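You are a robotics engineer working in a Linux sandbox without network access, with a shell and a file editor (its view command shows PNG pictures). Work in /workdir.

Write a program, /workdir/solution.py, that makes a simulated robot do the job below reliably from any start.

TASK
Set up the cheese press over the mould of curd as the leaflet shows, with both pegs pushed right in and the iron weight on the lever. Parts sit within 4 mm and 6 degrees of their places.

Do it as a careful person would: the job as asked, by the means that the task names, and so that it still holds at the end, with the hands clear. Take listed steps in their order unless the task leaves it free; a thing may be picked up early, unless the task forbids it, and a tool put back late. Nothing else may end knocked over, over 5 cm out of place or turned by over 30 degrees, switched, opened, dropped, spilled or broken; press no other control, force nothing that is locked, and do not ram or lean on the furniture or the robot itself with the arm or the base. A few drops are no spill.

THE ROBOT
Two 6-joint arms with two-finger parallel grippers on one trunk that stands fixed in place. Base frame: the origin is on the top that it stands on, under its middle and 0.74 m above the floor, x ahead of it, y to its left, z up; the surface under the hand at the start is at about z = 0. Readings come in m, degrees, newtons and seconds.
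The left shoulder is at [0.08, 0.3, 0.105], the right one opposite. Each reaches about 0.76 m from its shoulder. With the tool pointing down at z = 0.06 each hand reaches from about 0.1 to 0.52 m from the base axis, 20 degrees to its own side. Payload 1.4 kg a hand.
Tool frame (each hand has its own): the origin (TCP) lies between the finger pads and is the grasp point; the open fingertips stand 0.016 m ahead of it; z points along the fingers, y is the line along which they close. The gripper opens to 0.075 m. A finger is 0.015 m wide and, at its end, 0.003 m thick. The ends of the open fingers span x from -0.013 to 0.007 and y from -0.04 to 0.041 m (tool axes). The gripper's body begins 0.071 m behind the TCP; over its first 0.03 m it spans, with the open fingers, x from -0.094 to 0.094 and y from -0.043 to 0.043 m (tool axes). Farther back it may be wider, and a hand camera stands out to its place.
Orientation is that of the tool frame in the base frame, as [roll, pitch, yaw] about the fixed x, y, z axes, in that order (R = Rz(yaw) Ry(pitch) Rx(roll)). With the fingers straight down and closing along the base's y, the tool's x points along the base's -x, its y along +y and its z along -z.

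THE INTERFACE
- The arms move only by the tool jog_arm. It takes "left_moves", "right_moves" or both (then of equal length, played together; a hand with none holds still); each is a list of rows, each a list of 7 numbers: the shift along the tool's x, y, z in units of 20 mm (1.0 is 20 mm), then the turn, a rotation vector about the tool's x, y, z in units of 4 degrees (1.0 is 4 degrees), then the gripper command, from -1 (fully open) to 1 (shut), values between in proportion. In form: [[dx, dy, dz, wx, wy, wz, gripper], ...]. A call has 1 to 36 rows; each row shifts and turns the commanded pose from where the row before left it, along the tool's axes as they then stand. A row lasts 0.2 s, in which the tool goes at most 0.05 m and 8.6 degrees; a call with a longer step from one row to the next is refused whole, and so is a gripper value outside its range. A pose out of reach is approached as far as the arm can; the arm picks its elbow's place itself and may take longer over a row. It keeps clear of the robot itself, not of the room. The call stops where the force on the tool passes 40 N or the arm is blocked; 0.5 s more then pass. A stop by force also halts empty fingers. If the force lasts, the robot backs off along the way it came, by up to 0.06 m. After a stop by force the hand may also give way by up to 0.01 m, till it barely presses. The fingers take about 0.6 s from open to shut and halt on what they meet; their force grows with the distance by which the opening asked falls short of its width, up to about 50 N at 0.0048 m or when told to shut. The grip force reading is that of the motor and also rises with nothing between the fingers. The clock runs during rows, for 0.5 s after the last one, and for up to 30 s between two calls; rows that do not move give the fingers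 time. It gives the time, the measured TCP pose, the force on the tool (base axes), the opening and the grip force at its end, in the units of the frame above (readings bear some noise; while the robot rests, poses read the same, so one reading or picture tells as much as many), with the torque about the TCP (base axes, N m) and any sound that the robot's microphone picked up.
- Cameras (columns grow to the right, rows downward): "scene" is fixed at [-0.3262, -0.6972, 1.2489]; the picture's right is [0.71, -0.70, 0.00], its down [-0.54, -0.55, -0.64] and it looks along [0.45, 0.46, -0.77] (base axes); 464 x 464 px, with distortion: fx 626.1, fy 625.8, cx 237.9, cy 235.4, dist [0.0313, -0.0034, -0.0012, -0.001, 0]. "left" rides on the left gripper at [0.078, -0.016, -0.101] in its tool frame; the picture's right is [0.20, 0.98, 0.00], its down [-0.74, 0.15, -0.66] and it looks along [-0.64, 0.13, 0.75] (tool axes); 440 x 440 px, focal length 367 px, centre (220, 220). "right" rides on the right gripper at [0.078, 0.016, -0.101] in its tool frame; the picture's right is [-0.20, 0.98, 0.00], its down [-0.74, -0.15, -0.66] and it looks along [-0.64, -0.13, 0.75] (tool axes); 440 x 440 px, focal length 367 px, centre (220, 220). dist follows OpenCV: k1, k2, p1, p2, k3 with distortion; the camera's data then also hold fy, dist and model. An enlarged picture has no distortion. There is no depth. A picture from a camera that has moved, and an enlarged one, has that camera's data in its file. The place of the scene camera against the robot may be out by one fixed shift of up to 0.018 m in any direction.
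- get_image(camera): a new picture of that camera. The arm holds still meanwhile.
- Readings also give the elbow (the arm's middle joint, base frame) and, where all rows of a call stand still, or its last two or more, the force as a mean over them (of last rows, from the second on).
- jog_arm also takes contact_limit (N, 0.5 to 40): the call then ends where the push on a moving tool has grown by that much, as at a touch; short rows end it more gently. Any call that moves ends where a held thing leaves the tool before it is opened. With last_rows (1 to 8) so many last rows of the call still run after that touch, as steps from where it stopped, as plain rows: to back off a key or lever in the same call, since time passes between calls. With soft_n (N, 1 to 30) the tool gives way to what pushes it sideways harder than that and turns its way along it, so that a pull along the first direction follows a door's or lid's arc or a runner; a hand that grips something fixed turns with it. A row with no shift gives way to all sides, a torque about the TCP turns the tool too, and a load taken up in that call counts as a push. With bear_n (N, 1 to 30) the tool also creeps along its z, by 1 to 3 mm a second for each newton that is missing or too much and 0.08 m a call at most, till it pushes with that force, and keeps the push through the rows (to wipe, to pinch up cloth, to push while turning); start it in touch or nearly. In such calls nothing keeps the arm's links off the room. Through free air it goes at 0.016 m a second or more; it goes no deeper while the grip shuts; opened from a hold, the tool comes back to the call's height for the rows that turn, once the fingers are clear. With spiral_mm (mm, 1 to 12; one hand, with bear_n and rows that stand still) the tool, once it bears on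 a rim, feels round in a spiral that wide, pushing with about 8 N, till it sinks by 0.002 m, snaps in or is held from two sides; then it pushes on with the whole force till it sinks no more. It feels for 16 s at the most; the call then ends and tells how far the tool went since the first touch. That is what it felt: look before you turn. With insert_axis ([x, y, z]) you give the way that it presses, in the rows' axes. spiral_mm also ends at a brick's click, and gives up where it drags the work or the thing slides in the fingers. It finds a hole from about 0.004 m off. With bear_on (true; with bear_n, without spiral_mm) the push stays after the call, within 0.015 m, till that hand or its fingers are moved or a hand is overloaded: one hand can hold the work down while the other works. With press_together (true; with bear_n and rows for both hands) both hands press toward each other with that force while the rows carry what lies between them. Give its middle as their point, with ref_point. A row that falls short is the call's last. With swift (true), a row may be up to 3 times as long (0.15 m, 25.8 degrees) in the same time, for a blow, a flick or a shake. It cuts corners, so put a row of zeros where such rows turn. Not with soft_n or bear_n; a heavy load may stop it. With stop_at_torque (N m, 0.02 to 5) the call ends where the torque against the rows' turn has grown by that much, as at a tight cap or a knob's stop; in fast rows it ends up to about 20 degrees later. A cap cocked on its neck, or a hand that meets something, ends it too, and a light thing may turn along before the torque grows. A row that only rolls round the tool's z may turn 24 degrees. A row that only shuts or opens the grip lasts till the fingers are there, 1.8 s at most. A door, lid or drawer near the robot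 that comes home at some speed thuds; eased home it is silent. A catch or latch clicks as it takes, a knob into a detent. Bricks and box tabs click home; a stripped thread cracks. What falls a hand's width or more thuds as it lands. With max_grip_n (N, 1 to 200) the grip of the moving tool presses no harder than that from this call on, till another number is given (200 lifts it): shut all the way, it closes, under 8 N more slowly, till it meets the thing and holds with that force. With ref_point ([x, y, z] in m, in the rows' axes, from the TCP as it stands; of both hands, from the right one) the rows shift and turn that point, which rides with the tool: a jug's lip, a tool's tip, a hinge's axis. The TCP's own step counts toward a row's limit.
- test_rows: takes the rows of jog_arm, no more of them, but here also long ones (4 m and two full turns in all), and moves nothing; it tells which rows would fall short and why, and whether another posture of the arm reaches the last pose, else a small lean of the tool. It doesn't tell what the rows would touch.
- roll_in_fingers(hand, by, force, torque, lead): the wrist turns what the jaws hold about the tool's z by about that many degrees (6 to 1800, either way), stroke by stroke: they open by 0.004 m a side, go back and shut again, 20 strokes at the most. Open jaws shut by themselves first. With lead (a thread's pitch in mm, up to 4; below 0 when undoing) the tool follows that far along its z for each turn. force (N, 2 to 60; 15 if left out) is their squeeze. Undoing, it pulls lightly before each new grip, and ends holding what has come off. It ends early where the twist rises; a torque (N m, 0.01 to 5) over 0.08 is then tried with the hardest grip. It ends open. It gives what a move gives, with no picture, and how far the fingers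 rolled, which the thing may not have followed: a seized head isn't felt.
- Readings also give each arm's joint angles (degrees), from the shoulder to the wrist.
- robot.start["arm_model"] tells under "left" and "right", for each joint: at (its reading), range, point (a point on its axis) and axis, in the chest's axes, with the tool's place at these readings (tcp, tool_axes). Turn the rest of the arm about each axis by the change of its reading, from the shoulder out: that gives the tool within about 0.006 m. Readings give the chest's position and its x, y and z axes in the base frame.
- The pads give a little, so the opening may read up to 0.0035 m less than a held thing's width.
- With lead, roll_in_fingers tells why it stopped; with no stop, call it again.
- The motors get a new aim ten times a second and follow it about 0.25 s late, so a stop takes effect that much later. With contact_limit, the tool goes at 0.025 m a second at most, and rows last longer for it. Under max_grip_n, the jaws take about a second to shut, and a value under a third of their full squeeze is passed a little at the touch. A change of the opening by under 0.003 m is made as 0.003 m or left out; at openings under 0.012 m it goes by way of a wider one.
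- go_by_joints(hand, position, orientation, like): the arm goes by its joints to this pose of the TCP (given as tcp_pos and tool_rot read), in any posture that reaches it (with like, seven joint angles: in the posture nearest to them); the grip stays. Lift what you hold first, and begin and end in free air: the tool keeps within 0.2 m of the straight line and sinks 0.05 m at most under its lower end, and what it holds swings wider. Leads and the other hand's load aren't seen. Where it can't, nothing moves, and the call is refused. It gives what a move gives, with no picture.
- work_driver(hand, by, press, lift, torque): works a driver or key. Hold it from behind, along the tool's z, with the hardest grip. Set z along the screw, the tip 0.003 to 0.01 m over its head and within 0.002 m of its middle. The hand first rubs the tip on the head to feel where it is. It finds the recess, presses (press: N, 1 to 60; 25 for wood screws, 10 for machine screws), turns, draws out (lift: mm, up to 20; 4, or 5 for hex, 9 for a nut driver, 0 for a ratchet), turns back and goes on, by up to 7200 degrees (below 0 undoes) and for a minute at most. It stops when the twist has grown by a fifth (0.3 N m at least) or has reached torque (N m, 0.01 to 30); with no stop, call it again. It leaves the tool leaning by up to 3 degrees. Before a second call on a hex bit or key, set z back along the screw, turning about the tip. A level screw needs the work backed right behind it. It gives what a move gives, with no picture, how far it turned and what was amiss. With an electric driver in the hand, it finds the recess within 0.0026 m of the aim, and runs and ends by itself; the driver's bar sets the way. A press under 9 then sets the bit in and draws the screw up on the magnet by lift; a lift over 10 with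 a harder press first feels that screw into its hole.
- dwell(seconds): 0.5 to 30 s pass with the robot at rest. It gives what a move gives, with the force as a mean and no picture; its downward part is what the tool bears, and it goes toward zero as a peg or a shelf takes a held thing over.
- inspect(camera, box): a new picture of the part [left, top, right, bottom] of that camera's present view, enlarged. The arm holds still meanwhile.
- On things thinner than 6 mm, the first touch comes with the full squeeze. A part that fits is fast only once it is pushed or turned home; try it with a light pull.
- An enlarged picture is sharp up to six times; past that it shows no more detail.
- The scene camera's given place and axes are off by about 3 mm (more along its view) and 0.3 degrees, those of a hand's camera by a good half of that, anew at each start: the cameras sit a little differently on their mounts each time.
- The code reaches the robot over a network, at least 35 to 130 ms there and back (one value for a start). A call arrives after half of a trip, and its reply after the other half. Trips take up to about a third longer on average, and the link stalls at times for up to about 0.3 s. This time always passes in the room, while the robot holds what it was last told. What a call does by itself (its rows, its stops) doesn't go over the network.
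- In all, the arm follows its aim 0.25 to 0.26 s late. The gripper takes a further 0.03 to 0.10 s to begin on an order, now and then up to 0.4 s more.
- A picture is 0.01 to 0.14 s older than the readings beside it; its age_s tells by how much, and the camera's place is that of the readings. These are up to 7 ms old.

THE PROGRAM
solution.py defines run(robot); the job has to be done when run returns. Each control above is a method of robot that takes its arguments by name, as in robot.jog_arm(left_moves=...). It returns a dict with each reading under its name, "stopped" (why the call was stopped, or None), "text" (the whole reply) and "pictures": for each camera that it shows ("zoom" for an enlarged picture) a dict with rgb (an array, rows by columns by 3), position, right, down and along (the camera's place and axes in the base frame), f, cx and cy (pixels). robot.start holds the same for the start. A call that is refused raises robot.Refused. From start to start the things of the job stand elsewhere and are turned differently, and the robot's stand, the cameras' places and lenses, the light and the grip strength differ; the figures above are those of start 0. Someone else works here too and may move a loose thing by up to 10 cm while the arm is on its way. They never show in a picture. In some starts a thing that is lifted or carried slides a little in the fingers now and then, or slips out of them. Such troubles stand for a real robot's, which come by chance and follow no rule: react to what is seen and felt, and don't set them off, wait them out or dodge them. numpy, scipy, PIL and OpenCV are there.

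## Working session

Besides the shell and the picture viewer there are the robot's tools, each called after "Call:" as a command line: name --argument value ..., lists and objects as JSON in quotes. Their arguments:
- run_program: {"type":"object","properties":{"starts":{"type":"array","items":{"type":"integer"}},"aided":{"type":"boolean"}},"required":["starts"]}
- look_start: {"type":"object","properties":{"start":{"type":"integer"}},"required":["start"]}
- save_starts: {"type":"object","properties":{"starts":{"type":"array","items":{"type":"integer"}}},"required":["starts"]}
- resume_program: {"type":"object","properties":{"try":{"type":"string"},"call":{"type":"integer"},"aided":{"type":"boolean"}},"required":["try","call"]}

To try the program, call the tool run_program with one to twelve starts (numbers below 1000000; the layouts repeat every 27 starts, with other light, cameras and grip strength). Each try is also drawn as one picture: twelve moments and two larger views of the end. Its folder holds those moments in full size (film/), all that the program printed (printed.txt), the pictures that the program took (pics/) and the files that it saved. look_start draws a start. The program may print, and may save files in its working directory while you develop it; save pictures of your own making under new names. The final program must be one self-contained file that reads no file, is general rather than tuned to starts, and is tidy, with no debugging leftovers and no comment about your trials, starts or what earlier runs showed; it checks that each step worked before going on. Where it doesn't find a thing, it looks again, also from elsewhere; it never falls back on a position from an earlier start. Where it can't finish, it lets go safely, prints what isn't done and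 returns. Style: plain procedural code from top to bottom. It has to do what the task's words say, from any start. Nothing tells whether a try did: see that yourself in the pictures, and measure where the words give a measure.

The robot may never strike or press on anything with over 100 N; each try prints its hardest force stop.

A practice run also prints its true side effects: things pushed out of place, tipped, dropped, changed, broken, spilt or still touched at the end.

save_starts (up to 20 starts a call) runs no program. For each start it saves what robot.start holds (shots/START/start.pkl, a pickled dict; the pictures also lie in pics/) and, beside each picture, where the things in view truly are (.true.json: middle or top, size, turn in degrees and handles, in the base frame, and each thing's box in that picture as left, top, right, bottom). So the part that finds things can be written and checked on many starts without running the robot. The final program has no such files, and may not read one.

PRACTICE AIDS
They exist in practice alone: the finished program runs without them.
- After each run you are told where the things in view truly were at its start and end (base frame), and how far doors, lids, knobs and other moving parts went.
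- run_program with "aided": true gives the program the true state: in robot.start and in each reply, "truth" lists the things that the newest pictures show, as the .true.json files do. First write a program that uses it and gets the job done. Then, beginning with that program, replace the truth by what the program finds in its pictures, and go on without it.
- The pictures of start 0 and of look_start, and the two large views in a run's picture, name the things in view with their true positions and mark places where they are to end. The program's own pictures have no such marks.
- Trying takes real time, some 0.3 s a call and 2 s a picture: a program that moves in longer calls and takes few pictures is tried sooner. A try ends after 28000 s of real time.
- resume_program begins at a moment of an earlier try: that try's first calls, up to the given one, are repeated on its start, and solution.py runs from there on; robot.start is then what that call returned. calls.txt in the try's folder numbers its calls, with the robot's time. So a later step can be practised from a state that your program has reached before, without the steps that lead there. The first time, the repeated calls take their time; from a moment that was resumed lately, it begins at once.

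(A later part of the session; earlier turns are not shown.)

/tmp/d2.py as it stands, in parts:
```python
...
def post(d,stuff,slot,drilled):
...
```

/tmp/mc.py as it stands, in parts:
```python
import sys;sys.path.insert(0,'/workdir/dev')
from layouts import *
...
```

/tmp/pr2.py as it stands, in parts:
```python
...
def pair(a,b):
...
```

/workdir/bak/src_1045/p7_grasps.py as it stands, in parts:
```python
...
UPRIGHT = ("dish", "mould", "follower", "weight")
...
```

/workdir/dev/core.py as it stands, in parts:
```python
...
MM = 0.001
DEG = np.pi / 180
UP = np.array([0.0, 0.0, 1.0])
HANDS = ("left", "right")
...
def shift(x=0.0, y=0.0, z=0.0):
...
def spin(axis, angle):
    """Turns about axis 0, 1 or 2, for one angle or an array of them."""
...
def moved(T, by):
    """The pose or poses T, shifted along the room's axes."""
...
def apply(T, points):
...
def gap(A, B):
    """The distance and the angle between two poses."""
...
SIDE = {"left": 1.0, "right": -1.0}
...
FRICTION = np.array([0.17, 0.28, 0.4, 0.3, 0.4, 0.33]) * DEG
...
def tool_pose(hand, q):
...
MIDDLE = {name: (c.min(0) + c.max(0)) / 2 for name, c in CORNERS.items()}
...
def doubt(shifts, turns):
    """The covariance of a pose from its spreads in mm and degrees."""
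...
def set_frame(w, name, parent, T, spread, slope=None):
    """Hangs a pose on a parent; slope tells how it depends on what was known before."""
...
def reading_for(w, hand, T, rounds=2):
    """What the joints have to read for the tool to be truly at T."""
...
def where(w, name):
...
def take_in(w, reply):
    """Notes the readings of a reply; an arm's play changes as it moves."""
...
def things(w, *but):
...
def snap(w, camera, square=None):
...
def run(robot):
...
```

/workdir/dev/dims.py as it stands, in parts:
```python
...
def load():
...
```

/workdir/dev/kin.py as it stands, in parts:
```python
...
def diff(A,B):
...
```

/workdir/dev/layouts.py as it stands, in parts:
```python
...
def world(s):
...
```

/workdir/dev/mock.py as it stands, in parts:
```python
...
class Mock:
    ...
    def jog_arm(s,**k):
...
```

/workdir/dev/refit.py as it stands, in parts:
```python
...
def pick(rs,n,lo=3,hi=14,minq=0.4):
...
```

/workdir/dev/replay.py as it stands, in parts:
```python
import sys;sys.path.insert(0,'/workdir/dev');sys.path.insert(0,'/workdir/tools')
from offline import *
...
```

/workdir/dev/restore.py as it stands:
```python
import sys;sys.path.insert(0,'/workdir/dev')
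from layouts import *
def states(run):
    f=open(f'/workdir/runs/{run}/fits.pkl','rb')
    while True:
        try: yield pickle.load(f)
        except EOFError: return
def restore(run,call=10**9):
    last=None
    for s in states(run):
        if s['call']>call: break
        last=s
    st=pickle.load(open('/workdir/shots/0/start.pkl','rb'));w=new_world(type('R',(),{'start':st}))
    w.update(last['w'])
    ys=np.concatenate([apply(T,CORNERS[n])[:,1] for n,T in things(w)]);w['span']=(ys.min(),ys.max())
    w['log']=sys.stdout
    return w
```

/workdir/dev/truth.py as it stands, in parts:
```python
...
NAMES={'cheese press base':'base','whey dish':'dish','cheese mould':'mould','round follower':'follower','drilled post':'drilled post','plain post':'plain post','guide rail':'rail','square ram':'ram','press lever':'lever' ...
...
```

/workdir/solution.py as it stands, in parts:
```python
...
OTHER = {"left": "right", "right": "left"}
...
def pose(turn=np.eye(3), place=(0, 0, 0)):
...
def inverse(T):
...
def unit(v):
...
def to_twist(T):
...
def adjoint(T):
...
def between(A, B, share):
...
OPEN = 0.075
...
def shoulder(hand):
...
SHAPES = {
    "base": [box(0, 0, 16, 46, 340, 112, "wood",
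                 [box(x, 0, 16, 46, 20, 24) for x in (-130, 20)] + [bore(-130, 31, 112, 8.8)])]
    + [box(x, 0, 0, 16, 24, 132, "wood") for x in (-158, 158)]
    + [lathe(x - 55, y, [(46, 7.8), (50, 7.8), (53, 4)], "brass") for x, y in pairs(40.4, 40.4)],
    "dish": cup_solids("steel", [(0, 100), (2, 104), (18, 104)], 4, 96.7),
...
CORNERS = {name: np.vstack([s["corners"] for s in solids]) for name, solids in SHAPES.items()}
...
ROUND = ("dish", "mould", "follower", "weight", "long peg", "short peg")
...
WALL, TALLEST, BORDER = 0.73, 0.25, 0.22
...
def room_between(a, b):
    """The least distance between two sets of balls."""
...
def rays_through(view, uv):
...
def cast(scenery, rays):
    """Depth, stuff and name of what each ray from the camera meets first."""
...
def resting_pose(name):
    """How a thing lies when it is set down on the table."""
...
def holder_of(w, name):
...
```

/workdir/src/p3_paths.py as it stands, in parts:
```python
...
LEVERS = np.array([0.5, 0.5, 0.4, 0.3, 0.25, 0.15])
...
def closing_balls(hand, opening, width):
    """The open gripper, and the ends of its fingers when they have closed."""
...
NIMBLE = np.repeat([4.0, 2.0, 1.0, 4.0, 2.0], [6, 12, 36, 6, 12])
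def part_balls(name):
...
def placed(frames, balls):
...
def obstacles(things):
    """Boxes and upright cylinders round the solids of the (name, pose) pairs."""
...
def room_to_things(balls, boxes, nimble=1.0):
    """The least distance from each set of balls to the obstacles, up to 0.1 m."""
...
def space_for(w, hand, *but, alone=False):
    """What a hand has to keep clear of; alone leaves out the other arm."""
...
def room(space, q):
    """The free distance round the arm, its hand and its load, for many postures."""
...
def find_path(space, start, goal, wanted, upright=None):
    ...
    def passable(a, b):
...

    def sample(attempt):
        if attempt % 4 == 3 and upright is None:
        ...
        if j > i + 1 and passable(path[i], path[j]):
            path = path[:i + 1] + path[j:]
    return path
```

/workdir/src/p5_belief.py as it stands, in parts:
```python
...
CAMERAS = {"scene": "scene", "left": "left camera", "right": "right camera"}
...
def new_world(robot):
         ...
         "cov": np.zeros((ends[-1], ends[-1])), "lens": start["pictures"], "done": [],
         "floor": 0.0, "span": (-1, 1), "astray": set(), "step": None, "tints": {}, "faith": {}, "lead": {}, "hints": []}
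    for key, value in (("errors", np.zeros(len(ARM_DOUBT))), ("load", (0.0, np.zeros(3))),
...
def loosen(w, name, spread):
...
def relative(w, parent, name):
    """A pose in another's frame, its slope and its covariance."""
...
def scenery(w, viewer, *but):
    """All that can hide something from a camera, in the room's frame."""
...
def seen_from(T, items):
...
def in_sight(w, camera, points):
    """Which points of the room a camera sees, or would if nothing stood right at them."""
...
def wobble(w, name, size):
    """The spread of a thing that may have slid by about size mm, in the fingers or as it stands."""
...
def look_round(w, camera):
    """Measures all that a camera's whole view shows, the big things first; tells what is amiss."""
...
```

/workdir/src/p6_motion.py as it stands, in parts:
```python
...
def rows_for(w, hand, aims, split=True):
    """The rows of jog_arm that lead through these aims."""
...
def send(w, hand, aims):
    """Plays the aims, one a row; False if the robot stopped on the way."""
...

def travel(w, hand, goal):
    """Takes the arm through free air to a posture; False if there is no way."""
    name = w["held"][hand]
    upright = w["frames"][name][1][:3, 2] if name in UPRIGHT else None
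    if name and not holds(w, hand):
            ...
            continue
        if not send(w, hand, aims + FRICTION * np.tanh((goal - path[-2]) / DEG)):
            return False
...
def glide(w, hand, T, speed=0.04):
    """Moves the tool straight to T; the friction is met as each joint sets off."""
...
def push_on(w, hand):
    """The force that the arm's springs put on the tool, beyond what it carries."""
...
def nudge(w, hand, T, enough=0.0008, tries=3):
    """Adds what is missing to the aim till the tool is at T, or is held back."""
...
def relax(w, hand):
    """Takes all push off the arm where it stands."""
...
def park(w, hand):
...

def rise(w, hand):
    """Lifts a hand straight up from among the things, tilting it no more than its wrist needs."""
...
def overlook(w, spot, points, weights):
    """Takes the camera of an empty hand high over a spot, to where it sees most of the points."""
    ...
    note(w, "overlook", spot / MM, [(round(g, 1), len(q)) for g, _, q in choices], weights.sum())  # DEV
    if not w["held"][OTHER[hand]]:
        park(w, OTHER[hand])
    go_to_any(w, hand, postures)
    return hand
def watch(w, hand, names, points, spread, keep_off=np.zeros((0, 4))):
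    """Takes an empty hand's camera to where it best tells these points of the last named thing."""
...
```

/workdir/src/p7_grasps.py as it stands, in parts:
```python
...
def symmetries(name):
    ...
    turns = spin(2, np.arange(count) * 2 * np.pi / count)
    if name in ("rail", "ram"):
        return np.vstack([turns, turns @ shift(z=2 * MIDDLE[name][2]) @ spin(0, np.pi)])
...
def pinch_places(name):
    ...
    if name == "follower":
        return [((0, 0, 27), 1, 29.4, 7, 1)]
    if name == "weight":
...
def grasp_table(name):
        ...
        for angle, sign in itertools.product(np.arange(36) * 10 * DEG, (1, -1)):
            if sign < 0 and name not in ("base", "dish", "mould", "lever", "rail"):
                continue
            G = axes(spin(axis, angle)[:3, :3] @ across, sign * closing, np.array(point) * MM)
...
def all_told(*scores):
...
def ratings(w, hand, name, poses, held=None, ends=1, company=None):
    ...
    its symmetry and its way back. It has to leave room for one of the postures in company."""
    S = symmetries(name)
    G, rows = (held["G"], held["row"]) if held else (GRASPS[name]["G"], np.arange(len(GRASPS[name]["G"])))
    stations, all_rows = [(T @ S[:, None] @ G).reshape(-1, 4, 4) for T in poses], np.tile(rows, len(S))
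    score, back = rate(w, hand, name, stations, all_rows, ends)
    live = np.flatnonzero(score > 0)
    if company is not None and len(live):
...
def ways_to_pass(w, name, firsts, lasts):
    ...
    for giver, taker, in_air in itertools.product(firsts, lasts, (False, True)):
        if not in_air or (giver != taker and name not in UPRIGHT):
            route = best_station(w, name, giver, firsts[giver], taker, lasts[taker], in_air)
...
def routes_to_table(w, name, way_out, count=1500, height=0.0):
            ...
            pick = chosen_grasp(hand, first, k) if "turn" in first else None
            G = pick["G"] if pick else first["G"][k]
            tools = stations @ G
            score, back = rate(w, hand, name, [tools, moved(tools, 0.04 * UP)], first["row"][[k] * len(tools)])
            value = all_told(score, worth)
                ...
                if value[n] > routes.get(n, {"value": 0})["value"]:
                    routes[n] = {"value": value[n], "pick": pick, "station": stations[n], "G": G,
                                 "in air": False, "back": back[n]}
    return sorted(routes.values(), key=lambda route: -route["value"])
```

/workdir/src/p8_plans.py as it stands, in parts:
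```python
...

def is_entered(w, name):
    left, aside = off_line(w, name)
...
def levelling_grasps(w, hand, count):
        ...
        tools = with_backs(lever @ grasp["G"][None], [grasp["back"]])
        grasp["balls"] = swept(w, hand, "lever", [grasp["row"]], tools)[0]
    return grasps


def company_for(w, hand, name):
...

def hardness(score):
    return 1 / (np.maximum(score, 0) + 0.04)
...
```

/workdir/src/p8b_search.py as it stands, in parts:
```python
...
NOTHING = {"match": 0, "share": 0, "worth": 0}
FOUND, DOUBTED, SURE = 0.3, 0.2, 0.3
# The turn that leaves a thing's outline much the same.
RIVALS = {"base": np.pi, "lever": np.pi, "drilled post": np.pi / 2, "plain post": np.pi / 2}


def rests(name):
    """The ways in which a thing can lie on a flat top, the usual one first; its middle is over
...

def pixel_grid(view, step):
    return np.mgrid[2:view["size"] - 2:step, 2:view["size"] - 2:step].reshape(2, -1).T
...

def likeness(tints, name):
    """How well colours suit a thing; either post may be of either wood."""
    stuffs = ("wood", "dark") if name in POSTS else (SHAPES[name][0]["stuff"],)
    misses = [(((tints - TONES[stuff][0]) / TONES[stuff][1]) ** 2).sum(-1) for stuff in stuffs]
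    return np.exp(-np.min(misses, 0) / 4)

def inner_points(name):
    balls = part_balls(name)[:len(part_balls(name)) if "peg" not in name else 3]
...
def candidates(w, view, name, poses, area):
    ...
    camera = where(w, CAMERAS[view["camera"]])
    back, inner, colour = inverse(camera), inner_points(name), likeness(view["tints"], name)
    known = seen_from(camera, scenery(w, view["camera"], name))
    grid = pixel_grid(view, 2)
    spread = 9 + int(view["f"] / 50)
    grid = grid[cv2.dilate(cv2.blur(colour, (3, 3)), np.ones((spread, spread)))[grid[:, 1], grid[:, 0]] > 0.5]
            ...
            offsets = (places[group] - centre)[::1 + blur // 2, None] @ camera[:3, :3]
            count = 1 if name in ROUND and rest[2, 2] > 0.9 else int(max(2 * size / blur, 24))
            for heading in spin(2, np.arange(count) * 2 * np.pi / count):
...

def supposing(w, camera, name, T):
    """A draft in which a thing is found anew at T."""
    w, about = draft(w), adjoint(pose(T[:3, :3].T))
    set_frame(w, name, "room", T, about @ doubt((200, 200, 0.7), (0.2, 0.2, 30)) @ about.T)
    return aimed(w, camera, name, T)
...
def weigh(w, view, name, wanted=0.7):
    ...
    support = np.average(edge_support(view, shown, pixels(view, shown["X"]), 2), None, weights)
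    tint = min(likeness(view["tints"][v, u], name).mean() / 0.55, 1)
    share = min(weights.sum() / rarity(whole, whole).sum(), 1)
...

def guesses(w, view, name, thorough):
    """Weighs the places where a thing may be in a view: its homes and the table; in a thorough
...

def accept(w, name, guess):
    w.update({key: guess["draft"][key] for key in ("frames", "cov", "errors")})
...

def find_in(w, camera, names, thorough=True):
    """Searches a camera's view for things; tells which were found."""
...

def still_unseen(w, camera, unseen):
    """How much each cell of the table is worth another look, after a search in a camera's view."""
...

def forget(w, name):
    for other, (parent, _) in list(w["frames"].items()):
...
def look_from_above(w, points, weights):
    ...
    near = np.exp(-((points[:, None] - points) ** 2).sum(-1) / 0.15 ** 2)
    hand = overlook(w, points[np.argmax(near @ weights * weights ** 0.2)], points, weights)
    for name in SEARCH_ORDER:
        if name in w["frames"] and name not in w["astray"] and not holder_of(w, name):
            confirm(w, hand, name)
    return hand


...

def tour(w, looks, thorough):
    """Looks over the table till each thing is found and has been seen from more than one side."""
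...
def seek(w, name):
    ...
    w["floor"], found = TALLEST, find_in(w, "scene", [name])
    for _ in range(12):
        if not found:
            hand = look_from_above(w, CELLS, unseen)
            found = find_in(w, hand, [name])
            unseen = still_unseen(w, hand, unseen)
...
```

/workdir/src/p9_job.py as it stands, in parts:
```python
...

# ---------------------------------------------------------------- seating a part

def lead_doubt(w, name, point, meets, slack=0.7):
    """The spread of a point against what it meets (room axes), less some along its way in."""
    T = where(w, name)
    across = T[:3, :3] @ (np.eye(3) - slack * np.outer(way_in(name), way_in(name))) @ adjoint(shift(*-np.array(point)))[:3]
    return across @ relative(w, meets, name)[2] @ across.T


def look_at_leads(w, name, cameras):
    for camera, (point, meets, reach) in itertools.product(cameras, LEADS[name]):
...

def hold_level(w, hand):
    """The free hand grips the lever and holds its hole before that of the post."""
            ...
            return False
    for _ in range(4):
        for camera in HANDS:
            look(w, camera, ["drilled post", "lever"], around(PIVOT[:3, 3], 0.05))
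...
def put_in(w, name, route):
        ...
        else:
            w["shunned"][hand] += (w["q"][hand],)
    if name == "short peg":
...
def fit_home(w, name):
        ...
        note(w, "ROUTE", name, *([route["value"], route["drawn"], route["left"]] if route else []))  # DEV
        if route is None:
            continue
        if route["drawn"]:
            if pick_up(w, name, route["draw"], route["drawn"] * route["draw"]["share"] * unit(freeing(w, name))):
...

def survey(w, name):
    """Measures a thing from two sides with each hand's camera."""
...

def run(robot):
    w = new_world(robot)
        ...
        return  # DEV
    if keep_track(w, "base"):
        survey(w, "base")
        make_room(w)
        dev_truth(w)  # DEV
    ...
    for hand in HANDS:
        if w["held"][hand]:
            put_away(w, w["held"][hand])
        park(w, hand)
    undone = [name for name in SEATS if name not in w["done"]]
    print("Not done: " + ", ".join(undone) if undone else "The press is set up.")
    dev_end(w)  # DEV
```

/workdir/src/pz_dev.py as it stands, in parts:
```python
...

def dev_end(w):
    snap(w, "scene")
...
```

View /workdir/v/a.png

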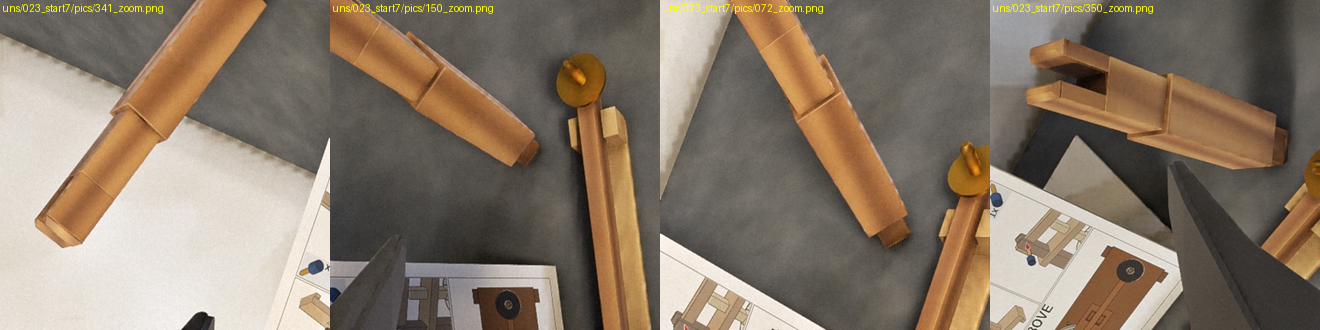

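```bash
cd /workdir && python3 - <<'EOF'
import json,glob,numpy as np
from PIL import Image
fs=sorted(glob.glob('/workdir/runs/023_start7/pics/*_zoom.json'))
P=np.array([.173,-.124,.061]);out=[]
for f in fs[:420]:
    j=json.load(open(f))
    if 'f' not in j: print(j.keys());break
    if j['f']>700: continue
    d=P-np.array(j['position']);z=d@j['along'];u=d@j['right']/z*j['f']+j['cx'];v=d@j['down']/z*j['f']+j['cy']
    if z>0 and 0<u<440 and 0<v<440 and j['f']<420: out.append(f[:-5]+'.png');print(f[-14:],round(j['f']),int(u),int(v),round(z,2))
import subprocess
subprocess.run(['python3','tools/montage.py','v/a.png','4','330']+out[:8])
EOF
```

```text
/059_zoom.json 367 72 383 0.37
/124_zoom.json 369 424 95 0.44
/131_zoom.json 367 422 97 0.44
/170_zoom.json 367 343 38 0.39
/193_zoom.json 367 289 212 0.45
/403_zoom.json 367 228 131 0.37
/404_zoom.json 405 207 144 0.37
/407_zoom.json 367 209 153 0.29
/408_zoom.json 367 209 153 0.29
/413_zoom.json 367 151 156 0.21
/414_zoom.json 367 151 156 0.21
/417_zoom.json 367 192 163 0.22
/418_zoom.json 367 192 163 0.22
/450_zoom.json 367 335 108 0.2
/456_zoom.json 367 146 214 0.3
/473_zoom.json 367 98 186 0.27
/497_zoom.json 367 150 188 0.31
/502_zoom.json 367 150 188 0.31
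/509_zoom.json 367 9 145 0.26
/514_zoom.json 367 9 145 0.26
/569_zoom.json 416 342 263 0.18
/589_zoom.json 367 109 229 0.29
/618_zoom.json 367 355 60 0.2
/625_zoom.json 367 354 60 0.2
/636_zoom.json 367 354 60 0.2
/643_zoom.json 367 353 60 0.2
/650_zoom.json 367 353 61 0.2
/660_zoom.json 367 357 115 0.21
```

View /workdir/v/a.png

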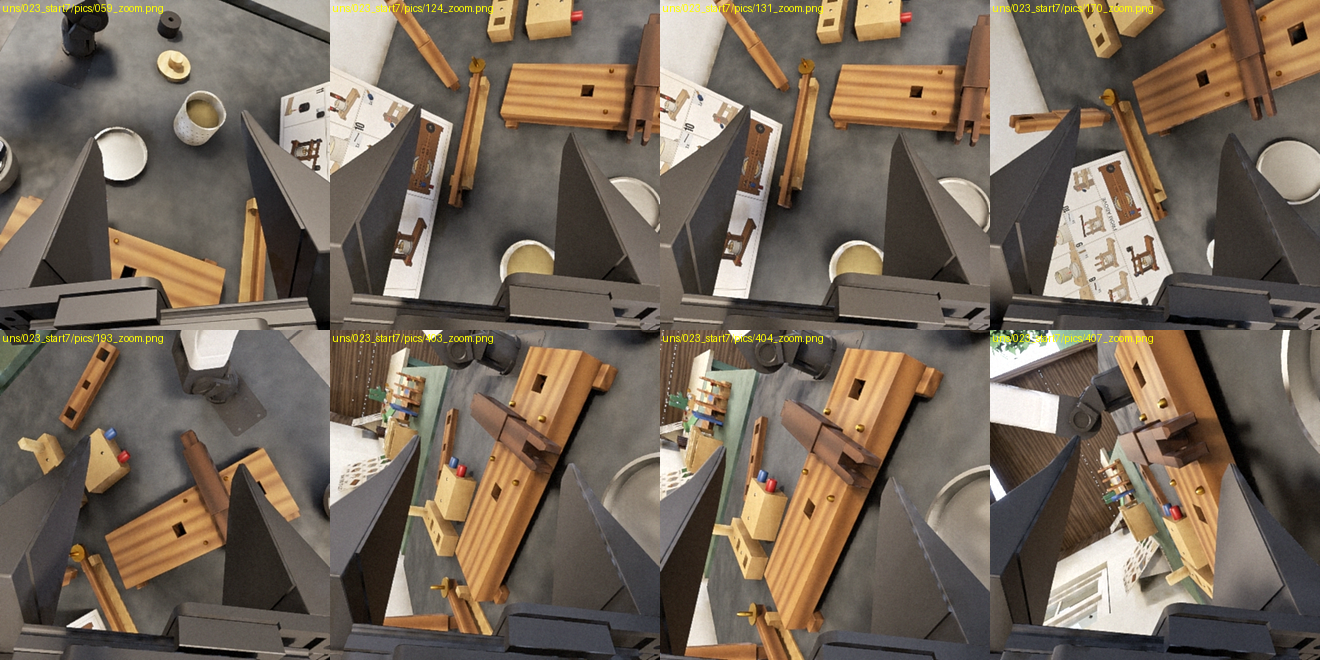

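```bash
cd /workdir
python3 - <<'EOF'
import sys;sys.path.insert(0,'/workdir/tools')
from edit import sub,cut
# ---- paths
sub('p3_paths.py','''            path = path[:i + 1] + path[j:]
    return path''','''            path = path[:i + 1] + path[j:]
    for _ in range(20 * (len(path) - 2) if path and space["w"]["held"][hand] else 0):
        k = rng.integers(1, len(path) - 1)
        straight = path[k - 1] + rng.uniform() * (path[k + 1] - path[k - 1])
        q = path[k] + rng.uniform(0, 0.7, 6) * (straight - path[k])
        if length(path[k - 1], q, path[k + 1]) < length(*path[k - 1:k + 2]) and (
                passable(path[k - 1], q) and passable(q, path[k + 1])):
            path[k] = q
    return path''')
sub('p3_paths.py','''    def sample(attempt):''','''    def length(*postures):
        q = np.vstack([np.linspace(a, b, 8) for a, b in zip(postures, postures[1:])])
        return np.linalg.norm(np.diff(np.c_[tool_pose(hand, q)[:, :3, 3], 0.3 * q * LEVERS], axis=0), axis=1).sum()

    def sample(attempt):''')
sub('p6_motion.py','''    upright = w["frames"][name][1][:3, 2] if name in UPRIGHT else None''','''    upright = w["frames"][name][1][:3, 2] if stays_upright(w, name) else None''')
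sub('p6_motion.py','''def travel(w, hand, goal):''','''def stays_upright(w, name):
    return name in UPRIGHT and where(w, name)[2, 2] > np.cos(18 * DEG)


def travel(w, hand, goal):''')
sub('p6_motion.py','''        if not send(w, hand, aims + FRICTION''','''        if dev_drop(w, hand, aims):  # DEV
            return False  # DEV
        if not send(w, hand, aims + FRICTION''')
sub('pz_dev.py','''def dev_end(w):''','''def dev_drop(w, hand, aims):
    name = w["held"][hand]
    if not name or not os.path.exists("/workdir/dev/DROP") or name in w.setdefault("dropped", []):
        return False
    w["dropped"].append(name)
    words = open("/workdir/dev/DROP").read().split()
    rng = np.random.default_rng(int(abs(w["robot"].start["left_tcp_pos"][0]) * 1e4) + len(w["dropped"]) + int(words[0][-1]))
    if rng.uniform() > float(words[0]) or name.split()[-1] in words[1:]:
        return False
    k = max(int(len(aims) * rng.uniform(0.1, 0.8)), 1)
    send(w, hand, aims[:k])
    rows, _ = rows_for(w, hand, aims[k:k + 2])
    note(w, "INJECTED DROP", name, apply(where(w, name), MIDDLE[name]) / MM)
    take_in(w, w["robot"].jog_arm(**{hand + "_moves": [r[:6] + [-1] for r in rows] + [[0] * 6 + [-1]] * 3 + [[0] * 6 + [1]] * 5}))
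    w["aim"][hand] = _
    snap(w, "scene")
    import truth
    note(w, "FELL", name, [(t["centre"], t["tilt"], t["foot_top_z"]) for t in w["truth"].values() if truth.NAMES.get(t["name"]) == name])
    return True


def dev_end(w):''')
# ---- grasps
sub('p7_grasps.py','''    if name in ("rail", "ram"):''','''    if name in ("rail", "ram", "weight"):''')
sub('p7_grasps.py','''        return [((0, 0, 27), 1, 29.4, 7, 1)]''','''        return [((0, 0, 27), 1, 29.4, 7, 1), ((0, 29, 7), 2, 13.9, 8, 0.3)]''')
sub('p7_grasps.py','''"mould", "lever", "rail"):
                continue''','''"mould", "lever", "rail") and axis < 2:
                continue''')
sub('p7_grasps.py','''(giver != taker and name not in UPRIGHT)''','''(giver != taker and not stays_upright(w, name))''')
sub('p7_grasps.py','''            G = pick["G"] if pick else first["G"][k]
            tools = stations @ G
            score, back = rate(w, hand, name, [tools, moved(tools, 0.04 * UP)], first["row"][[k] * len(tools)])''','''            S = symmetries(name)
            turns = S[w["rng"].integers(len(S), size=len(stations))]
            G = np.array([pick["G"]] * len(stations)) if pick else turns @ first["G"][k]
            tools = stations @ G
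            score, back = rate(w, hand, name, [tools, moved(tools, 0.04 * UP)], first["row"][[k] * len(tools)])''')
sub('p7_grasps.py','''"station": stations[n], "G": G,
                                 "in air": False''','''"station": stations[n], "G": G[n],
                                 "in air": False''')
# ---- plans
sub('p8_plans.py','''        grasp["balls"] = swept(w, hand, "lever", [grasp["row"]], tools)[0]
''','''        grasp["balls"] = swept(w, hand, "lever", [grasp["row"]], tools)[0]
        own_side = SIDE[hand] * (tools[0][0] - lever @ PIVOT)[1, 3]
        grasp["value"] *= np.clip(1 + own_side / 0.15, 0.25, 1)
''')
sub('p8_plans.py','''def hardness(score):''','''def pushes(w, name, count):
    """Free straight pushes on the foot of a thing: where each starts and ends, and the thing's pose then."""
    T, rng = where(w, name), w["rng"]
    own, others = obstacles([(name, T)]), obstacles(things(w, name))
    balls, middle = placed(T, part_balls(name)), apply(T, MIDDLE[name])
    flat = (balls[:, :3] - middle) * [1, 1, 0]
    feet = balls[:, :3] + np.outer(0.006 - balls[:, 3], UP)
    feet, free = feet[feet[:, 2] < feet[:, 2].min() + 0.012], min(room_to_things(balls[None], others)[0], 0.003)
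    for foot, side in zip(feet[rng.integers(len(feet), size=count)], rng.integers(4, size=count)):
        way = apply(spin(2, side * np.pi / 2 + side % 2 * rng.uniform(-0.5, 0.5)), np.linalg.svd(flat)[2][0])
        line = np.c_[foot - np.outer(np.arange(0, 0.4, 0.002), way), np.zeros(200)]
        touch = line[np.argmax(room_to_things(line[:, None], own) > 0.004), :3]
        step, motions = way * rng.uniform(0.025, 0.11) / 6, [np.eye(4)]
        for k in range(6):
            at = touch + k * step
            arm = (at - apply(motions[-1], middle)) * [1, 1, 0]
            turn = np.cross(arm, step)[2] / (arm @ arm + 0.8 * flat.var(0).sum())
            motions.append(shift(*at + step) @ spin(2, turn) @ shift(*-at) @ motions[-1])
        if motions[-1][0, 0] > 0.6 and room_to_things(placed(np.array(motions), balls), others).min() > free - 0.002:
            yield touch - 0.008 * way, touch + 6 * step, motions[-1] @ T


def plan_shove(w, name):
    """A push with shut fingers to where a thing can be gripped: the hand, its poses, and the thing's."""
    plans, rng = [], w["rng"]
    for (start, end, after), hand in itertools.product(list(pushes(w, name, 150)), HANDS):
        tools = spin(2, rng.uniform(0, 7, 150)) @ spin(1, rng.uniform(2, np.pi, 150)) @ spin(2, rng.uniform(0, 7, 150))
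        way = np.array([moved(tools @ shift(z=-0.016), tip) for tip in (start + 0.04 * UP, start, (start + end) / 2, end)])
        score = reach_score(w, hand, way).min(0)
        way, score = way[:, score > 0][:, :30], score[score > 0][:30]
        for T, but in zip(way if len(score) else [], (None, None, name, name)):
            space = dict(space_for(w, hand, but, alone=True), balls=closing_balls(hand, 0, 0), nimble=NIMBLE)
            score = np.minimum(score, (room(space, reading_for(w, hand, T, 1)) - 0.002) / 0.016)
        if len(score) and score.max() > 0 and not w["held"][hand]:
            plans.append((score.max(), hand, way[:, score.argmax()], after))

    def worth(plan):
        trial = dict(w, frames={**w["frames"], name: ("room", plan[3])})
        firsts = first_grasps(trial, name, way_out_of(trial, name)).values()
        grip = max((first["score"] * GRASPS[name]["merit"]).max() for first in firsts)
        note(w, "shove", plan[0], plan[1], grip)  # DEV
        return all_told(plan[0], max(grip, 0) + 0.1 / (1 + 3 * gap(plan[3], shift(0.3))[0]))

    plans.sort(key=lambda plan: -plan[0] * rng.uniform(0.3, 1))
    return max(plans[:16], key=worth, default=None)


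def hardness(score):''')
EOF
python3 tools/build.py; cat > /tmp/mc3.py <<'EOF'
import sys;sys.path.insert(0,'/workdir/dev')
from layouts import *
bad=pickle.load(open('/tmp/bad.pkl','rb'))
for s,n,T in bad[::2]:
    w=world(s)
    for m in list(SEATS)[:list(SEATS).index(n)]: set_frame(w,m,'room',seat_of(w,m),doubt(1,.3))
    w['frames'][n]=('room',T);t=time.time();p=plan_shove(w,n);t=time.time()-t
    if p is None: print(s,n,'none',len(list(pushes(w,n,150))));continue
    w['frames'][n]=('room',p[3]);f=first_grasps(w,n,way_out_of(w,n))
    print(s,n,'%.2f'%p[0],p[1],'grip %.2f'%max((x['score']*GRASPS[n]['merit']).max() for x in f.values()),np.round(gap(T,p[3]),2),'%.0fs'%t)
EOF
export OMP_NUM_THREADS=1 OPENBLAS_NUM_THREADS=1; time python3 /tmp/mc3.py
```

```text
1 drilled post 0.70 left grip 0.81 [0.1 0. ] 7s
1 short peg 0.28 left grip 0.95 [0.1 0. ] 9s
1 short peg 0.56 left grip 0.05 [0.1 0. ] 10s
2 drilled post 1.00 right grip -0.45 [0. 0.] 4s
2 long peg 1.00 right grip 0.73 [0.1 0. ] 7s
2 ram 1.00 right grip 0.58 [0.  0.5] 4s
5 long peg 1.00 right grip 0.95 [0.1 0.8] 9s
5 lever 1.00 right grip 0.95 [0.  0.4] 14s
5 short peg 1.00 left grip 0.46 [0.1 0. ] 13s
8 drilled post 0.66 right grip 0.44 [0.  0.6] 6s
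8 drilled post 1.00 right grip -0.45 [0.1 0.5] 4s
8 long peg 1.00 right grip 0.95 [0.  0.7] 12s
8 ram 0.89 right grip 1.00 [0.1 0. ] 9s
8 short peg none 49
12 drilled post 0.92 left grip -0.45 [0.1 0.1] 6s
12 drilled post 1.00 left grip 0.36 [0.1 0. ] 7s
12 lever none 80
14 ram 0.93 right grip 0.60 [0.  0.7] 9s
14 lever 1.00 right grip 0.83 [0.1 0.5] 11s
16 ram 0.41 right grip 0.70 [0. 0.] 5s
17 short peg 0.33 left grip 0.95 [0.1 0. ] 11s
real	3m2.784s
user	2m59.040s
sys	0m1.242s
```

```bash
cd /workdir && grep "overlook" runs/023_start7/log.txt | head -26 | sed 's/np.float64//g' | cut -c1-7,23-110
```

```text
  31.2 [ 373.1 -379.2   12.1] [((206.2), 31), ((0.0), 0)] 694.43
  67.1 [273.1 290.2   7. ] [((0.0), 0), ((131.2), 32)] 425.12
  85.2 [646.5  36.4  71.2] [((46.9), 40), ((43.1), 40)] 226.31
 100.8 [ 510. -160.   20.] [((118.8), 34), ((112.8), 6)] 272.61
 115.3 [ 497.6 -102.9    9.1] [((40.6), 29), ((36.4), 10)] 155.9
 129.4 [ 510. -160.   20.] [((68.2), 33), ((54.7), 11)] 187.78
 144.4 [490.4 -83.1   1.6] [((35.4), 31), ((34.6), 10)] 117.13
 158.5 [473.8 -67.5   1.8] [((110.6), 27), ((106.8), 12)] 388.48
 179.5 [ 110. -240.   20.] [((48.4), 11), ((0.0), 0)] 238.51
 204.5 [630. 240.  20.] [((19.2), 40), ((19.7), 20)] 176.53
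 240.1 [110. 280.  20.] [((0.0), 0), ((24.8), 23)] 139.57
 249.3 [670. 120.  20.] [((4.9), 40), ((3.5), 25)] 104.12
 265.4 [670. 120.  20.] [((2.3), 40), ((2.8), 18)] 89.69
 289.2 [670. 160.  20.] [((1.8), 40), ((1.4), 18)] 77.98
 305.8 [670. 120.  20.] [((1.5), 40), ((0.7), 28)] 68.5
 319.2 [670. 120.  20.] [((1.1), 40), ((1.1), 30)] 60.31
 340.3 [670. 120.  20.] [((0.3), 38), ((0.8), 28)] 53.29
 360.9 [670. 120.  20.] [((0.5), 40), ((0.3), 22)] 47.32
 377.5 [670. 120.  20.] [((0.3), 40), ((0.5), 29)] 42.12
 392.7 [670. 120.  20.] [((0.4), 37), ((0.3), 21)] 37.4
 406.5 [ 526.2 -150.6  174. ] [((28.9), 40), ((31.3), 40)] 32.0
 421.6 [670. 120.  20.] [((0.1), 36), ((0.4), 27)] 29.72
 442.1 [670. 120.  20.] [((0.0), 39), ((0.5), 27)] 26.29
 456.3 [ 590. -600.   20.] [((2.5), 1), ((5.4), 38)] 23.23
 468.9 [670. 160.  20.] [((0.1), 29), ((0.2), 18)] 16.54
```

```bash
cd /workdir && python3 - <<'EOF'
import sys;sys.path.insert(0,'/workdir/tools')
from edit import sub,cut
f='p8b_search.py'
sub(f,'''FOUND, DOUBTED, SURE = 0.3, 0.2, 0.3
''','''FOUND, DOUBTED, SURE = 0.3, 0.2, 0.3
# How far a search goes: things as they usually stand, also lying over, or fallen anyhow.
USUAL, LYING, FALLEN = range(3)
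''')
cut(f,'def rests(name):','def pixel_grid','''def grounded(name, T):
    """A thing's pose, shifted so that it touches the table with its middle over the origin."""
    return moved(T, -np.r_[apply(T, MIDDLE[name])[:2], apply(T, CORNERS[name])[:, 2].min()])


def rests(name):
    """The ways in which a thing can lie on a flat top, the usual one first; long sides along x."""
    side, edge = spin(1, np.pi / 2), spin(0, np.pi / 2)
    turns = [np.eye(4)]
    if "post" in name:
        turns += [side, edge @ side]
    elif name == "lever":
        turns += [spin(1, 2.3 * DEG), edge @ spin(2, 2.3 * DEG), inverse(edge) @ spin(2, -2.3 * DEG)]
    elif name in ("long peg", "short peg", "ram"):
        turns += [resting_pose(name)]
    elif name in ("rail", "weight", "follower"):
        turns += [spin(1, 134 * DEG) if name == "follower" else edge]
    poses = [grounded(name, T) for T in turns]
    if name == "lever":
        poses[0] = moved(poses[0], -0.0093 * UP)
    return poses


def leaning(name):
    """The ways in which a thing lies with one end on something."""
    poses = rests(name)[name not in UPRIGHT + ("rail",):][:2]
    return [grounded(name, spin(1, tilt * DEG) @ T) for T in poses for tilt in (-22, 22)]


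''')
cut(f,'def likeness(tints, name):','def inner_points','''def likeness(tints, *stuffs):
    """How well colours suit any of these stuffs."""
    misses = [(((tints - TONES[stuff][0]) / TONES[stuff][1]) ** 2).sum(-1) for stuff in stuffs]
    return np.exp(-np.min(misses, 0) / 4)


def fresh_colour(view, name, known):
    """How well each pixel suits a thing; less where a known thing accounts for it as well."""
    colour, uv = likeness(view["tints"], SHAPES[name][0]["stuff"]), pixel_grid(view, 4)
    stuffs, usual = cast(known, rays_through(view, uv))[1], np.zeros(colour.shape, np.float32)
    for stuff in set(stuffs) & set(TONES):
        u, v = uv[stuffs == stuff].T
        usual[v, u] = likeness(view["tints"][v, u], stuff) > 0.8 * colour[v, u]
    return colour * (1 - 0.3 * cv2.dilate(usual, np.ones((4, 4))))


''')
sub(f,'''    back, inner, colour = inverse(camera), inner_points(name), likeness(view["tints"], name)
    known = seen_from(camera, scenery(w, view["camera"], name))
''','''    known = seen_from(camera, scenery(w, view["camera"], name))
    back, inner, colour = inverse(camera), inner_points(name), fresh_colour(view, name, known)
''')
sub(f,'''name in ROUND and rest[2, 2] > 0.9 else''','''name in ROUND and rest[2, 2] > 0.99 else''')
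sub(f,'''def supposing(w, camera, name, T):
    """A draft in which a thing is found anew at T."""
    w, about = draft(w), adjoint(pose(T[:3, :3].T))
    set_frame(w, name, "room", T, about @ doubt((200, 200, 0.7), (0.2, 0.2, 30)) @ about.T)''','''def supposing(w, camera, name, T, level):
    """A draft in which a thing is found anew at T."""
    w, about = draft(w), adjoint(pose(T[:3, :3].T))
    height, tilt = (10, 6) if level == FALLEN else (0.7, 0.2)
    set_frame(w, name, "room", T, about @ doubt((200, 200, height), (tilt, tilt, 30)) @ about.T)''')
sub(f,'''    tint = min(likeness(view["tints"][v, u], name).mean() / 0.55, 1)''','''    stuffs = ("wood", "dark") if name in POSTS else (SHAPES[name][0]["stuff"],)
    tint = min(likeness(view["tints"][v, u], *stuffs).mean() / 0.55, 1)''')
cut(f,'def guesses(w, view, name, thorough):','def accept','''def guesses(w, view, name, level):
    """Weighs the places where a thing may be in a view: its homes, the table, the top of the
    base, and leaning or lying on other things."""
    camera, poses = view["camera"], rests(name)
    for trial in homes(w, name):
        close = close_up(trial, camera, name)
        yield [weigh(trial, close, name, 0.25)] if close else []
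    raised = [moved(T, 0.046 * UP) for T in poses]
    searches = [] if level == USUAL and name in ("ram", "long peg", "short peg") else [(poses[:1], TABLE_AREA)]
    if level == LYING and name in SEATS and "base" in w["frames"]:
        searches += [(raised, (where(w, "base")[:2, 3], 0.17))]
    if level >= LYING:
        searches += [(poses[1:], TABLE_AREA)]
    if level == FALLEN:
        searches += [(raised, TABLE_AREA), (leaning(name), TABLE_AREA)]
    for poses, area in searches:
        found = [pair for pair in candidates(w, view, name, poses, area) if pair[0] > 0.14]
        for T in unlike(found, name, 3, 0.04, np.inf):
            close, middle = close_up(supposing(w, camera, name, T, LYING), camera, name), apply(T, MIDDLE[name])
            near = candidates(w, close, name, poses, (middle[:2], 0.03)) if close else []
            yield [weigh(supposing(w, camera, name, U, level), close, name) for U in unlike(near, name, 4, 0.01, 0.3)]


''')
sub(f,'def find_in(w, camera, names, thorough=True):','def find_in(w, camera, names, level):')
sub(f,'guesses(w, view, name, thorough):','guesses(w, view, name, level):')
cut(f,'def still_unseen','def forget','''def nearness(point, reach):
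    return np.exp(-((CELLS - point)[:, :2] ** 2).sum(1) / reach ** 2)


def still_unseen(w, camera, unseen, spot):
    """How much each cell of the table is worth another look, after a look toward a spot."""
    hidden = 0.9 - 0.7 * nearness(spot, 0.15)
    unseen = unseen * np.where(in_sight(w, camera, CELLS), 0.5 if camera == "scene" else 0.25, hidden)
    while w["hints"]:
        near = nearness(w["hints"].pop(), 0.1)
        unseen += 2 * unseen.max() * near * 0.2 ** w["hinted"]
        w["hinted"] += near
    return unseen / unseen.max()


''')
sub(f,'''    hand = overlook(w, points[np.argmax(near @ weights * weights ** 0.2)], points, weights)
''','''    spot = points[np.argmax(near @ weights * weights ** 0.2)]
    hand = overlook(w, spot, points, weights)
''')
sub(f,'''            confirm(w, hand, name)
    return hand
''','''            confirm(w, hand, name)
    return hand, spot
''')
cut(f,'def tour(w, looks, thorough):',None,'''def sort_posts(w):
    """Names the posts by their wood: the drilled one is the darker."""
    drilled, plain = (np.mean(w["tints"][post], 0) @ (1, 3, -3) if post in w["frames"] else 0.85 for post in POSTS)
    note(w, "POSTS", drilled, plain)  # DEV
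    if drilled > plain:
        names = dict(zip(POSTS, POSTS[::-1]))
        for key in ("frames", "block", "tints", "faith", "lead"):
            w[key] = {names.get(name, name): value for name, value in w[key].items()}


def tour(w, looks, level):
    """Looks over the table till each thing is found and has been seen from more than one side."""
    find_in(w, "scene", missing(w), level)
    unseen, patience = still_unseen(w, "scene", 1, np.zeros(3)), dict.fromkeys(SEARCH_ORDER, 1.0)
    for _ in range(looks):
        sort_posts(w)
        unsure = [name for name in SEARCH_ORDER if w["faith"].get(name, 1) < SURE and patience[name] > 0.3]
        note(w, "TOUR", unsure, missing(w))  # DEV
        if not unsure and not missing(w):
            break
        middle = np.mean([T[1, 3] for _, T in things(w)] + [0])
        points = np.vstack([CELLS] + [apply(where(w, name), inner_points(name) * (1.1, 1.1, 1)) for name in unsure])
        weights = np.r_[unseen * np.exp(-((CELLS[:, 1] - middle) / 0.62) ** 4) * bool(missing(w)),
                        np.repeat([2 * patience[name] for name in unsure], 16)]
        hand, spot = look_from_above(w, points, weights)
        for name, seen in zip(unsure, in_sight(w, hand, points[len(CELLS):]).reshape(-1, 16)):
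            patience[name] *= 0.95 - 0.35 * seen.mean()
        for name in find_in(w, hand, missing(w), level):
            patience[name] = 1.0
            confirm(w, "scene", name)
        unseen = still_unseen(w, hand, unseen, spot)


def find_all(w):
    """Finds the things: first as they usually stand, then however they may lie."""
    tour(w, 7, USUAL)
    tour(w, 22, LYING)
    sort_posts(w)
    sideways = np.concatenate([apply(T, CORNERS[name])[:, 1] for name, T in things(w)] + [[0]])
    w["span"] = sideways.min(), sideways.max()
    w["cov"] *= 2


def survey(w, name):
    """Measures a thing from two sides with each free hand's camera; False if it isn't there."""
    w["floor"] = 0.0
    for hand in sorted(2 * HANDS, key=lambda hand: gap(shift(*shoulder(hand)), where(w, name))[0]):
        if name in w["frames"] and not w["held"][hand]:
            make_way(w, hand)
            w["opening"][hand] = OPEN
            if watch(w, hand, [name], CORNERS[name], lead_doubt(w, name, MIDDLE[name], "room", 0)):
                confirm(w, hand, name)
                look_round(w, hand)
    return name in w["frames"]


def seek(w, name):
    """Looks for a thing that isn't where it was: from where the cameras are, then from above."""
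    note(w, "SEEK", name)  # DEV
    middle = where(w, name)[:3, 3] if name in w["frames"] else (0.36, 0, 0)
    unseen, w["hinted"] = 1 / (1 + (np.linalg.norm((CELLS - middle)[:, :2], axis=1) / 0.15) ** 3), 0
    if any(find_in(w, camera, [name], FALLEN) and survey(w, name) for camera in CAMERAS):
        return True
    for attempt in range(14):
        for hand in HANDS:
            if not w["held"][hand] and where(w, hand)[2, 3] < TALLEST:
                rise(w, hand)
        w["floor"], camera = TALLEST, "scene"
        if attempt:
            camera, spot = look_from_above(w, CELLS, unseen)
        else:
            for hand in HANDS:
                make_way(w, hand)
        if find_in(w, camera, [name], FALLEN) and survey(w, name):
            return True
        unseen = still_unseen(w, camera, unseen, spot if attempt else np.zeros(3))
    w["floor"] = 0.0
    return False
''')
sub('p5_belief.py','"hints": []}','"hints": [], "hinted": 0}')
sub('p6_motion.py','''def rise(w, hand):''','''def make_way(w, hand):
    """Parks the other arm, unless it holds something."""
    if not w["held"][OTHER[hand]]:
        park(w, OTHER[hand])


def rise(w, hand):''')
sub('p6_motion.py','''    if not w["held"][OTHER[hand]]:
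        park(w, OTHER[hand])
    go_to_any''','''    make_way(w, hand)
    go_to_any''')
f='p9_job.py'
sub(f,'''    if not w["held"][OTHER[hand]]:
        park(w, OTHER[hand])
    goal =''','''    make_way(w, hand)
    goal =''')
cut(f,'def lead_doubt','def look_at_leads','')
sub('p8_plans.py','''def is_entered(w, name):''','''def lead_doubt(w, name, point, meets, slack=0.7):
    """The spread of a point against what it meets (room axes), less some along its way in."""
    T = where(w, name)
    across = T[:3, :3] @ (np.eye(3) - slack * np.outer(way_in(name), way_in(name))) @ adjoint(shift(*-np.array(point)))[:3]
    return across @ relative(w, meets, name)[2] @ across.T


def is_entered(w, name):''')
cut(f,'def survey(w, name):','def run(robot)','''def check_press(w):
    """Looks the press over, pushes in what has worked loose, and tells what isn't in its place."""
    for name in w["done"]:
        loosen(w, name, wobble(w, name, 1))
    for name in w["done"][::-1]:
        examine(w, name)
    for name in ("long peg", "short peg", "weight"):
        if name in w["done"] and not is_home(w, name):
            fit_home(w, name)
    for name in w["done"]:  # DEV
        note(w, "CHECK", name, to_twist(inverse(seat_of(w, name)) @ where(w, name)) / np.repeat([MM, DEG], 3), is_home(w, name))  # DEV
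    return [name for name in SEATS if name not in w["done"] or not is_home(w, name)]


''')
sub(f,'''    if keep_track(w, "base"):
        survey(w, "base")
        make_room(w)''','''    if keep_track(w, "base") and survey(w, "base"):
        make_room(w)''')
sub(f,'''        if w["held"][hand]:
            put_away(w, w["held"][hand])
        park(w, hand)
    undone = [name for name in SEATS if name not in w["done"]]
''','''        if w["held"][hand] and not put_away(w, w["held"][hand]):
            open_hand(w, hand)
    undone = check_press(w)
    for hand in HANDS:
        park(w, hand)
''')
sub(f,'''        if route is None:
            continue
        if route["drawn"]:''','''        if route is None or (route["value"] < 0.06 and attempt % 2):
            (put_away if holder_of(w, name) else shove)(w, name)
        elif route["drawn"]:''')
sub(f,'''    for _ in range(12):
        if not keep_track(w, name):
            return False
        if is_home''','''    for attempt in range(24):
        if not keep_track(w, name):
            return False
        if is_home''')
sub(f,'''# ---------------------------------------------------------------- seating a part
''','''def shove(w, name):
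    """Pushes a thing that lies on the table, and can't be gripped there, to a better place."""
    plan = plan_shove(w, name) if w["frames"][name][0] == "room" else None
    if plan is None:
        return
    _, hand, (above, start, _, end), after = plan
    note(w, "SHOVE", name, hand, start[:3, 3] / MM, end[:3, 3] / MM)  # DEV
    w["opening"][hand] = 0.0
    if not go(w, hand, above) or not check_table(w, hand):
        return
    for share in (0, *np.linspace(0, 1, 7)):
        T = between(start, end, share)
        if np.linalg.norm(push_on(w, hand)) > 7 or not glide(w, hand, T, 0.03):
            break
        nudge(w, hand, T, 0.002, 1)
        note(w, "shoving", to_twist(inverse(T) @ where(w, hand))[:3] / MM, push_on(w, hand))  # DEV
    relax(w, hand)
    glide(w, hand, moved(where(w, hand), 0.01 * unit((start - end)[:3, 3]) + 0.05 * UP))
    w["frames"][name] = ("room", after)
    w["astray"].add(name)


# ---------------------------------------------------------------- seating a part
''')
cut(f,'def hold_level','    for _ in range(4):\n        for camera in HANDS','''def take_lever(w, hand):
    """The free hand grips the lever; where the hand with the peg bars its way, that one makes room."""
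    other, back = OTHER[hand], w["q"][OTHER[hand]]
    stroke, grasps = stroke_balls(w, "short peg", 0), levelling_grasps(w, hand, 200)
    values = np.array([all_told(grasp["value"], room_between(grasp["balls"], stroke) / 0.025 - 0.2)
                       for grasp in grasps])
    best = [grasps[k] for k in np.argsort(-values)[:3] if values[k] > 0]
    if not best or any(take(w, "lever", grasp) for grasp in best[:2]):
        return bool(best)
    return park(w, other) and any(take(w, "lever", grasp) for grasp in best) and travel(w, other, back)


def hold_level(w, hand):
    """Holds the lever with its hole before that of the post."""
    if not w["held"][hand] and not take_lever(w, hand):
        return False
''')
EOF
grep -n "thorough\|likeness(" src/*.py; python3 tools/build.py dev && python3 -c "
import sys;sys.path.insert(0,'dev');import core;print({n:len(g['G']) for n,g in core.GRASPS.items()})"; python3 -m pyflakes solution.py 2>&1 | head
```

```text
src/p8b_search.py:69:def likeness(tints, *stuffs):
src/p8b_search.py:77:    colour, uv = likeness(view["tints"], SHAPES[name][0]["stuff"]), pixel_grid(view, 4)
src/p8b_search.py:81:        usual[v, u] = likeness(view["tints"][v, u], stuff) > 0.8 * colour[v, u]
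src/p8b_search.py:193:    tint = min(likeness(view["tints"][v, u], *stuffs).mean() / 0.55, 1)
{'base': 12, 'dish': 4, 'mould': 10, 'follower': 55, 'drilled post': 173, 'plain post': 173, 'long peg': 172, 'rail': 239, 'ram': 132, 'lever': 419, 'short peg': 171, 'weight': 72}
python3.13: No module named pyflakes
```

```bash
cd /workdir && python3 - <<'EOF'
import sys;sys.path.insert(0,'/workdir/tools')
from edit import sub,cut
f='p9_job.py'
sub(f,'''            w["shunned"][hand] += (w["q"][hand],)''','''            w["shunned"][hand] += (reading_for(w, hand, hover(w, name, depth)),)''')
sub(f,'''    plan = plan_shove(w, name) if w["frames"][name][0] == "room" else None
''','''    plan = plan_shove(w, name) if w["frames"][name][0] == "room" and best_grip(w, name) < 0.2 else None
''')
f='p8_plans.py'
sub(f,'''def pushes(w, name, count):''','''def best_grip(w, name):
    firsts = first_grasps(w, name, way_out_of(w, name)).values()
    return max(0, *((first["score"] * GRASPS[name]["merit"]).max() for first in firsts))


def pushes(w, name, count):''')
sub(f,'''        trial = dict(w, frames={**w["frames"], name: ("room", plan[3])})
        firsts = first_grasps(trial, name, way_out_of(trial, name)).values()
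        grip = max((first["score"] * GRASPS[name]["merit"]).max() for first in firsts)
        note(w, "shove", plan[0], plan[1], grip)  # DEV
        return all_told(plan[0], max(grip, 0) + 0.1''','''        grip = best_grip(dict(w, frames={**w["frames"], name: ("room", plan[3])}), name)
        return all_told(plan[0], grip + 0.1''')
EOF
python3 tools/build.py dev; echo "0.51" > dev/DROP
cat > tools/lint.py <<'EOF'
import ast,sys,builtins
src=open(sys.argv[1]).read();t=ast.parse(src)
top=set(dir(builtins))
for n in t.body:
    if isinstance(n,(ast.FunctionDef,ast.ClassDef)): top.add(n.name)
    elif isinstance(n,(ast.Import,ast.ImportFrom)): top|={(a.asname or a.name).split('.')[0] for a in n.names}
    else: top|={x.id for x in ast.walk(n) if isinstance(x,ast.Name) and isinstance(x.ctx,ast.Store)}
used={x.id for x in ast.walk(t) if isinstance(x,ast.Name) and isinstance(x.ctx,ast.Load)}
for n in t.body:
    if isinstance(n,ast.FunctionDef):
        st={x.id for x in ast.walk(n) if isinstance(x,ast.Name) and isinstance(x.ctx,ast.Store)}
        loc=st|{a.arg for x in ast.walk(n) if isinstance(x,ast.arguments) for a in x.args+x.kwonlyargs+[y for y in (x.vararg,x.kwarg) if y]}|{x.name for x in ast.walk(n) if isinstance(x,ast.FunctionDef)}|{(a.asname or a.name) for x in ast.walk(n) if isinstance(x,ast.Import) for a in x.names}
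        ld={x.id for x in ast.walk(n) if isinstance(x,ast.Name) and isinstance(x.ctx,ast.Load)}
        for u in ld-loc-top: print('undefined',n.name,u)
        for u in (loc&top)-set(dir(builtins))-{n.name}: print('shadows',n.name,u) if '-s' in sys.argv else 0
        for u in st-ld-{'_'}: print('unused local',n.name,u)
print('unused:',sorted(top-set(dir(builtins))-used))
EOF
python3 tools/lint.py solution.py
(while true; do free -m | awk 'NR==2{print strftime("%H:%M"),$3,$7}'; uptime | sed 's/.*load/load/'; sleep 240; done > /tmp/mem.txt 2>&1 &)
```

```text
unused local unlike score
unused local dev_record T
unused: ['dev_place', 'ndimage', 'run']
```

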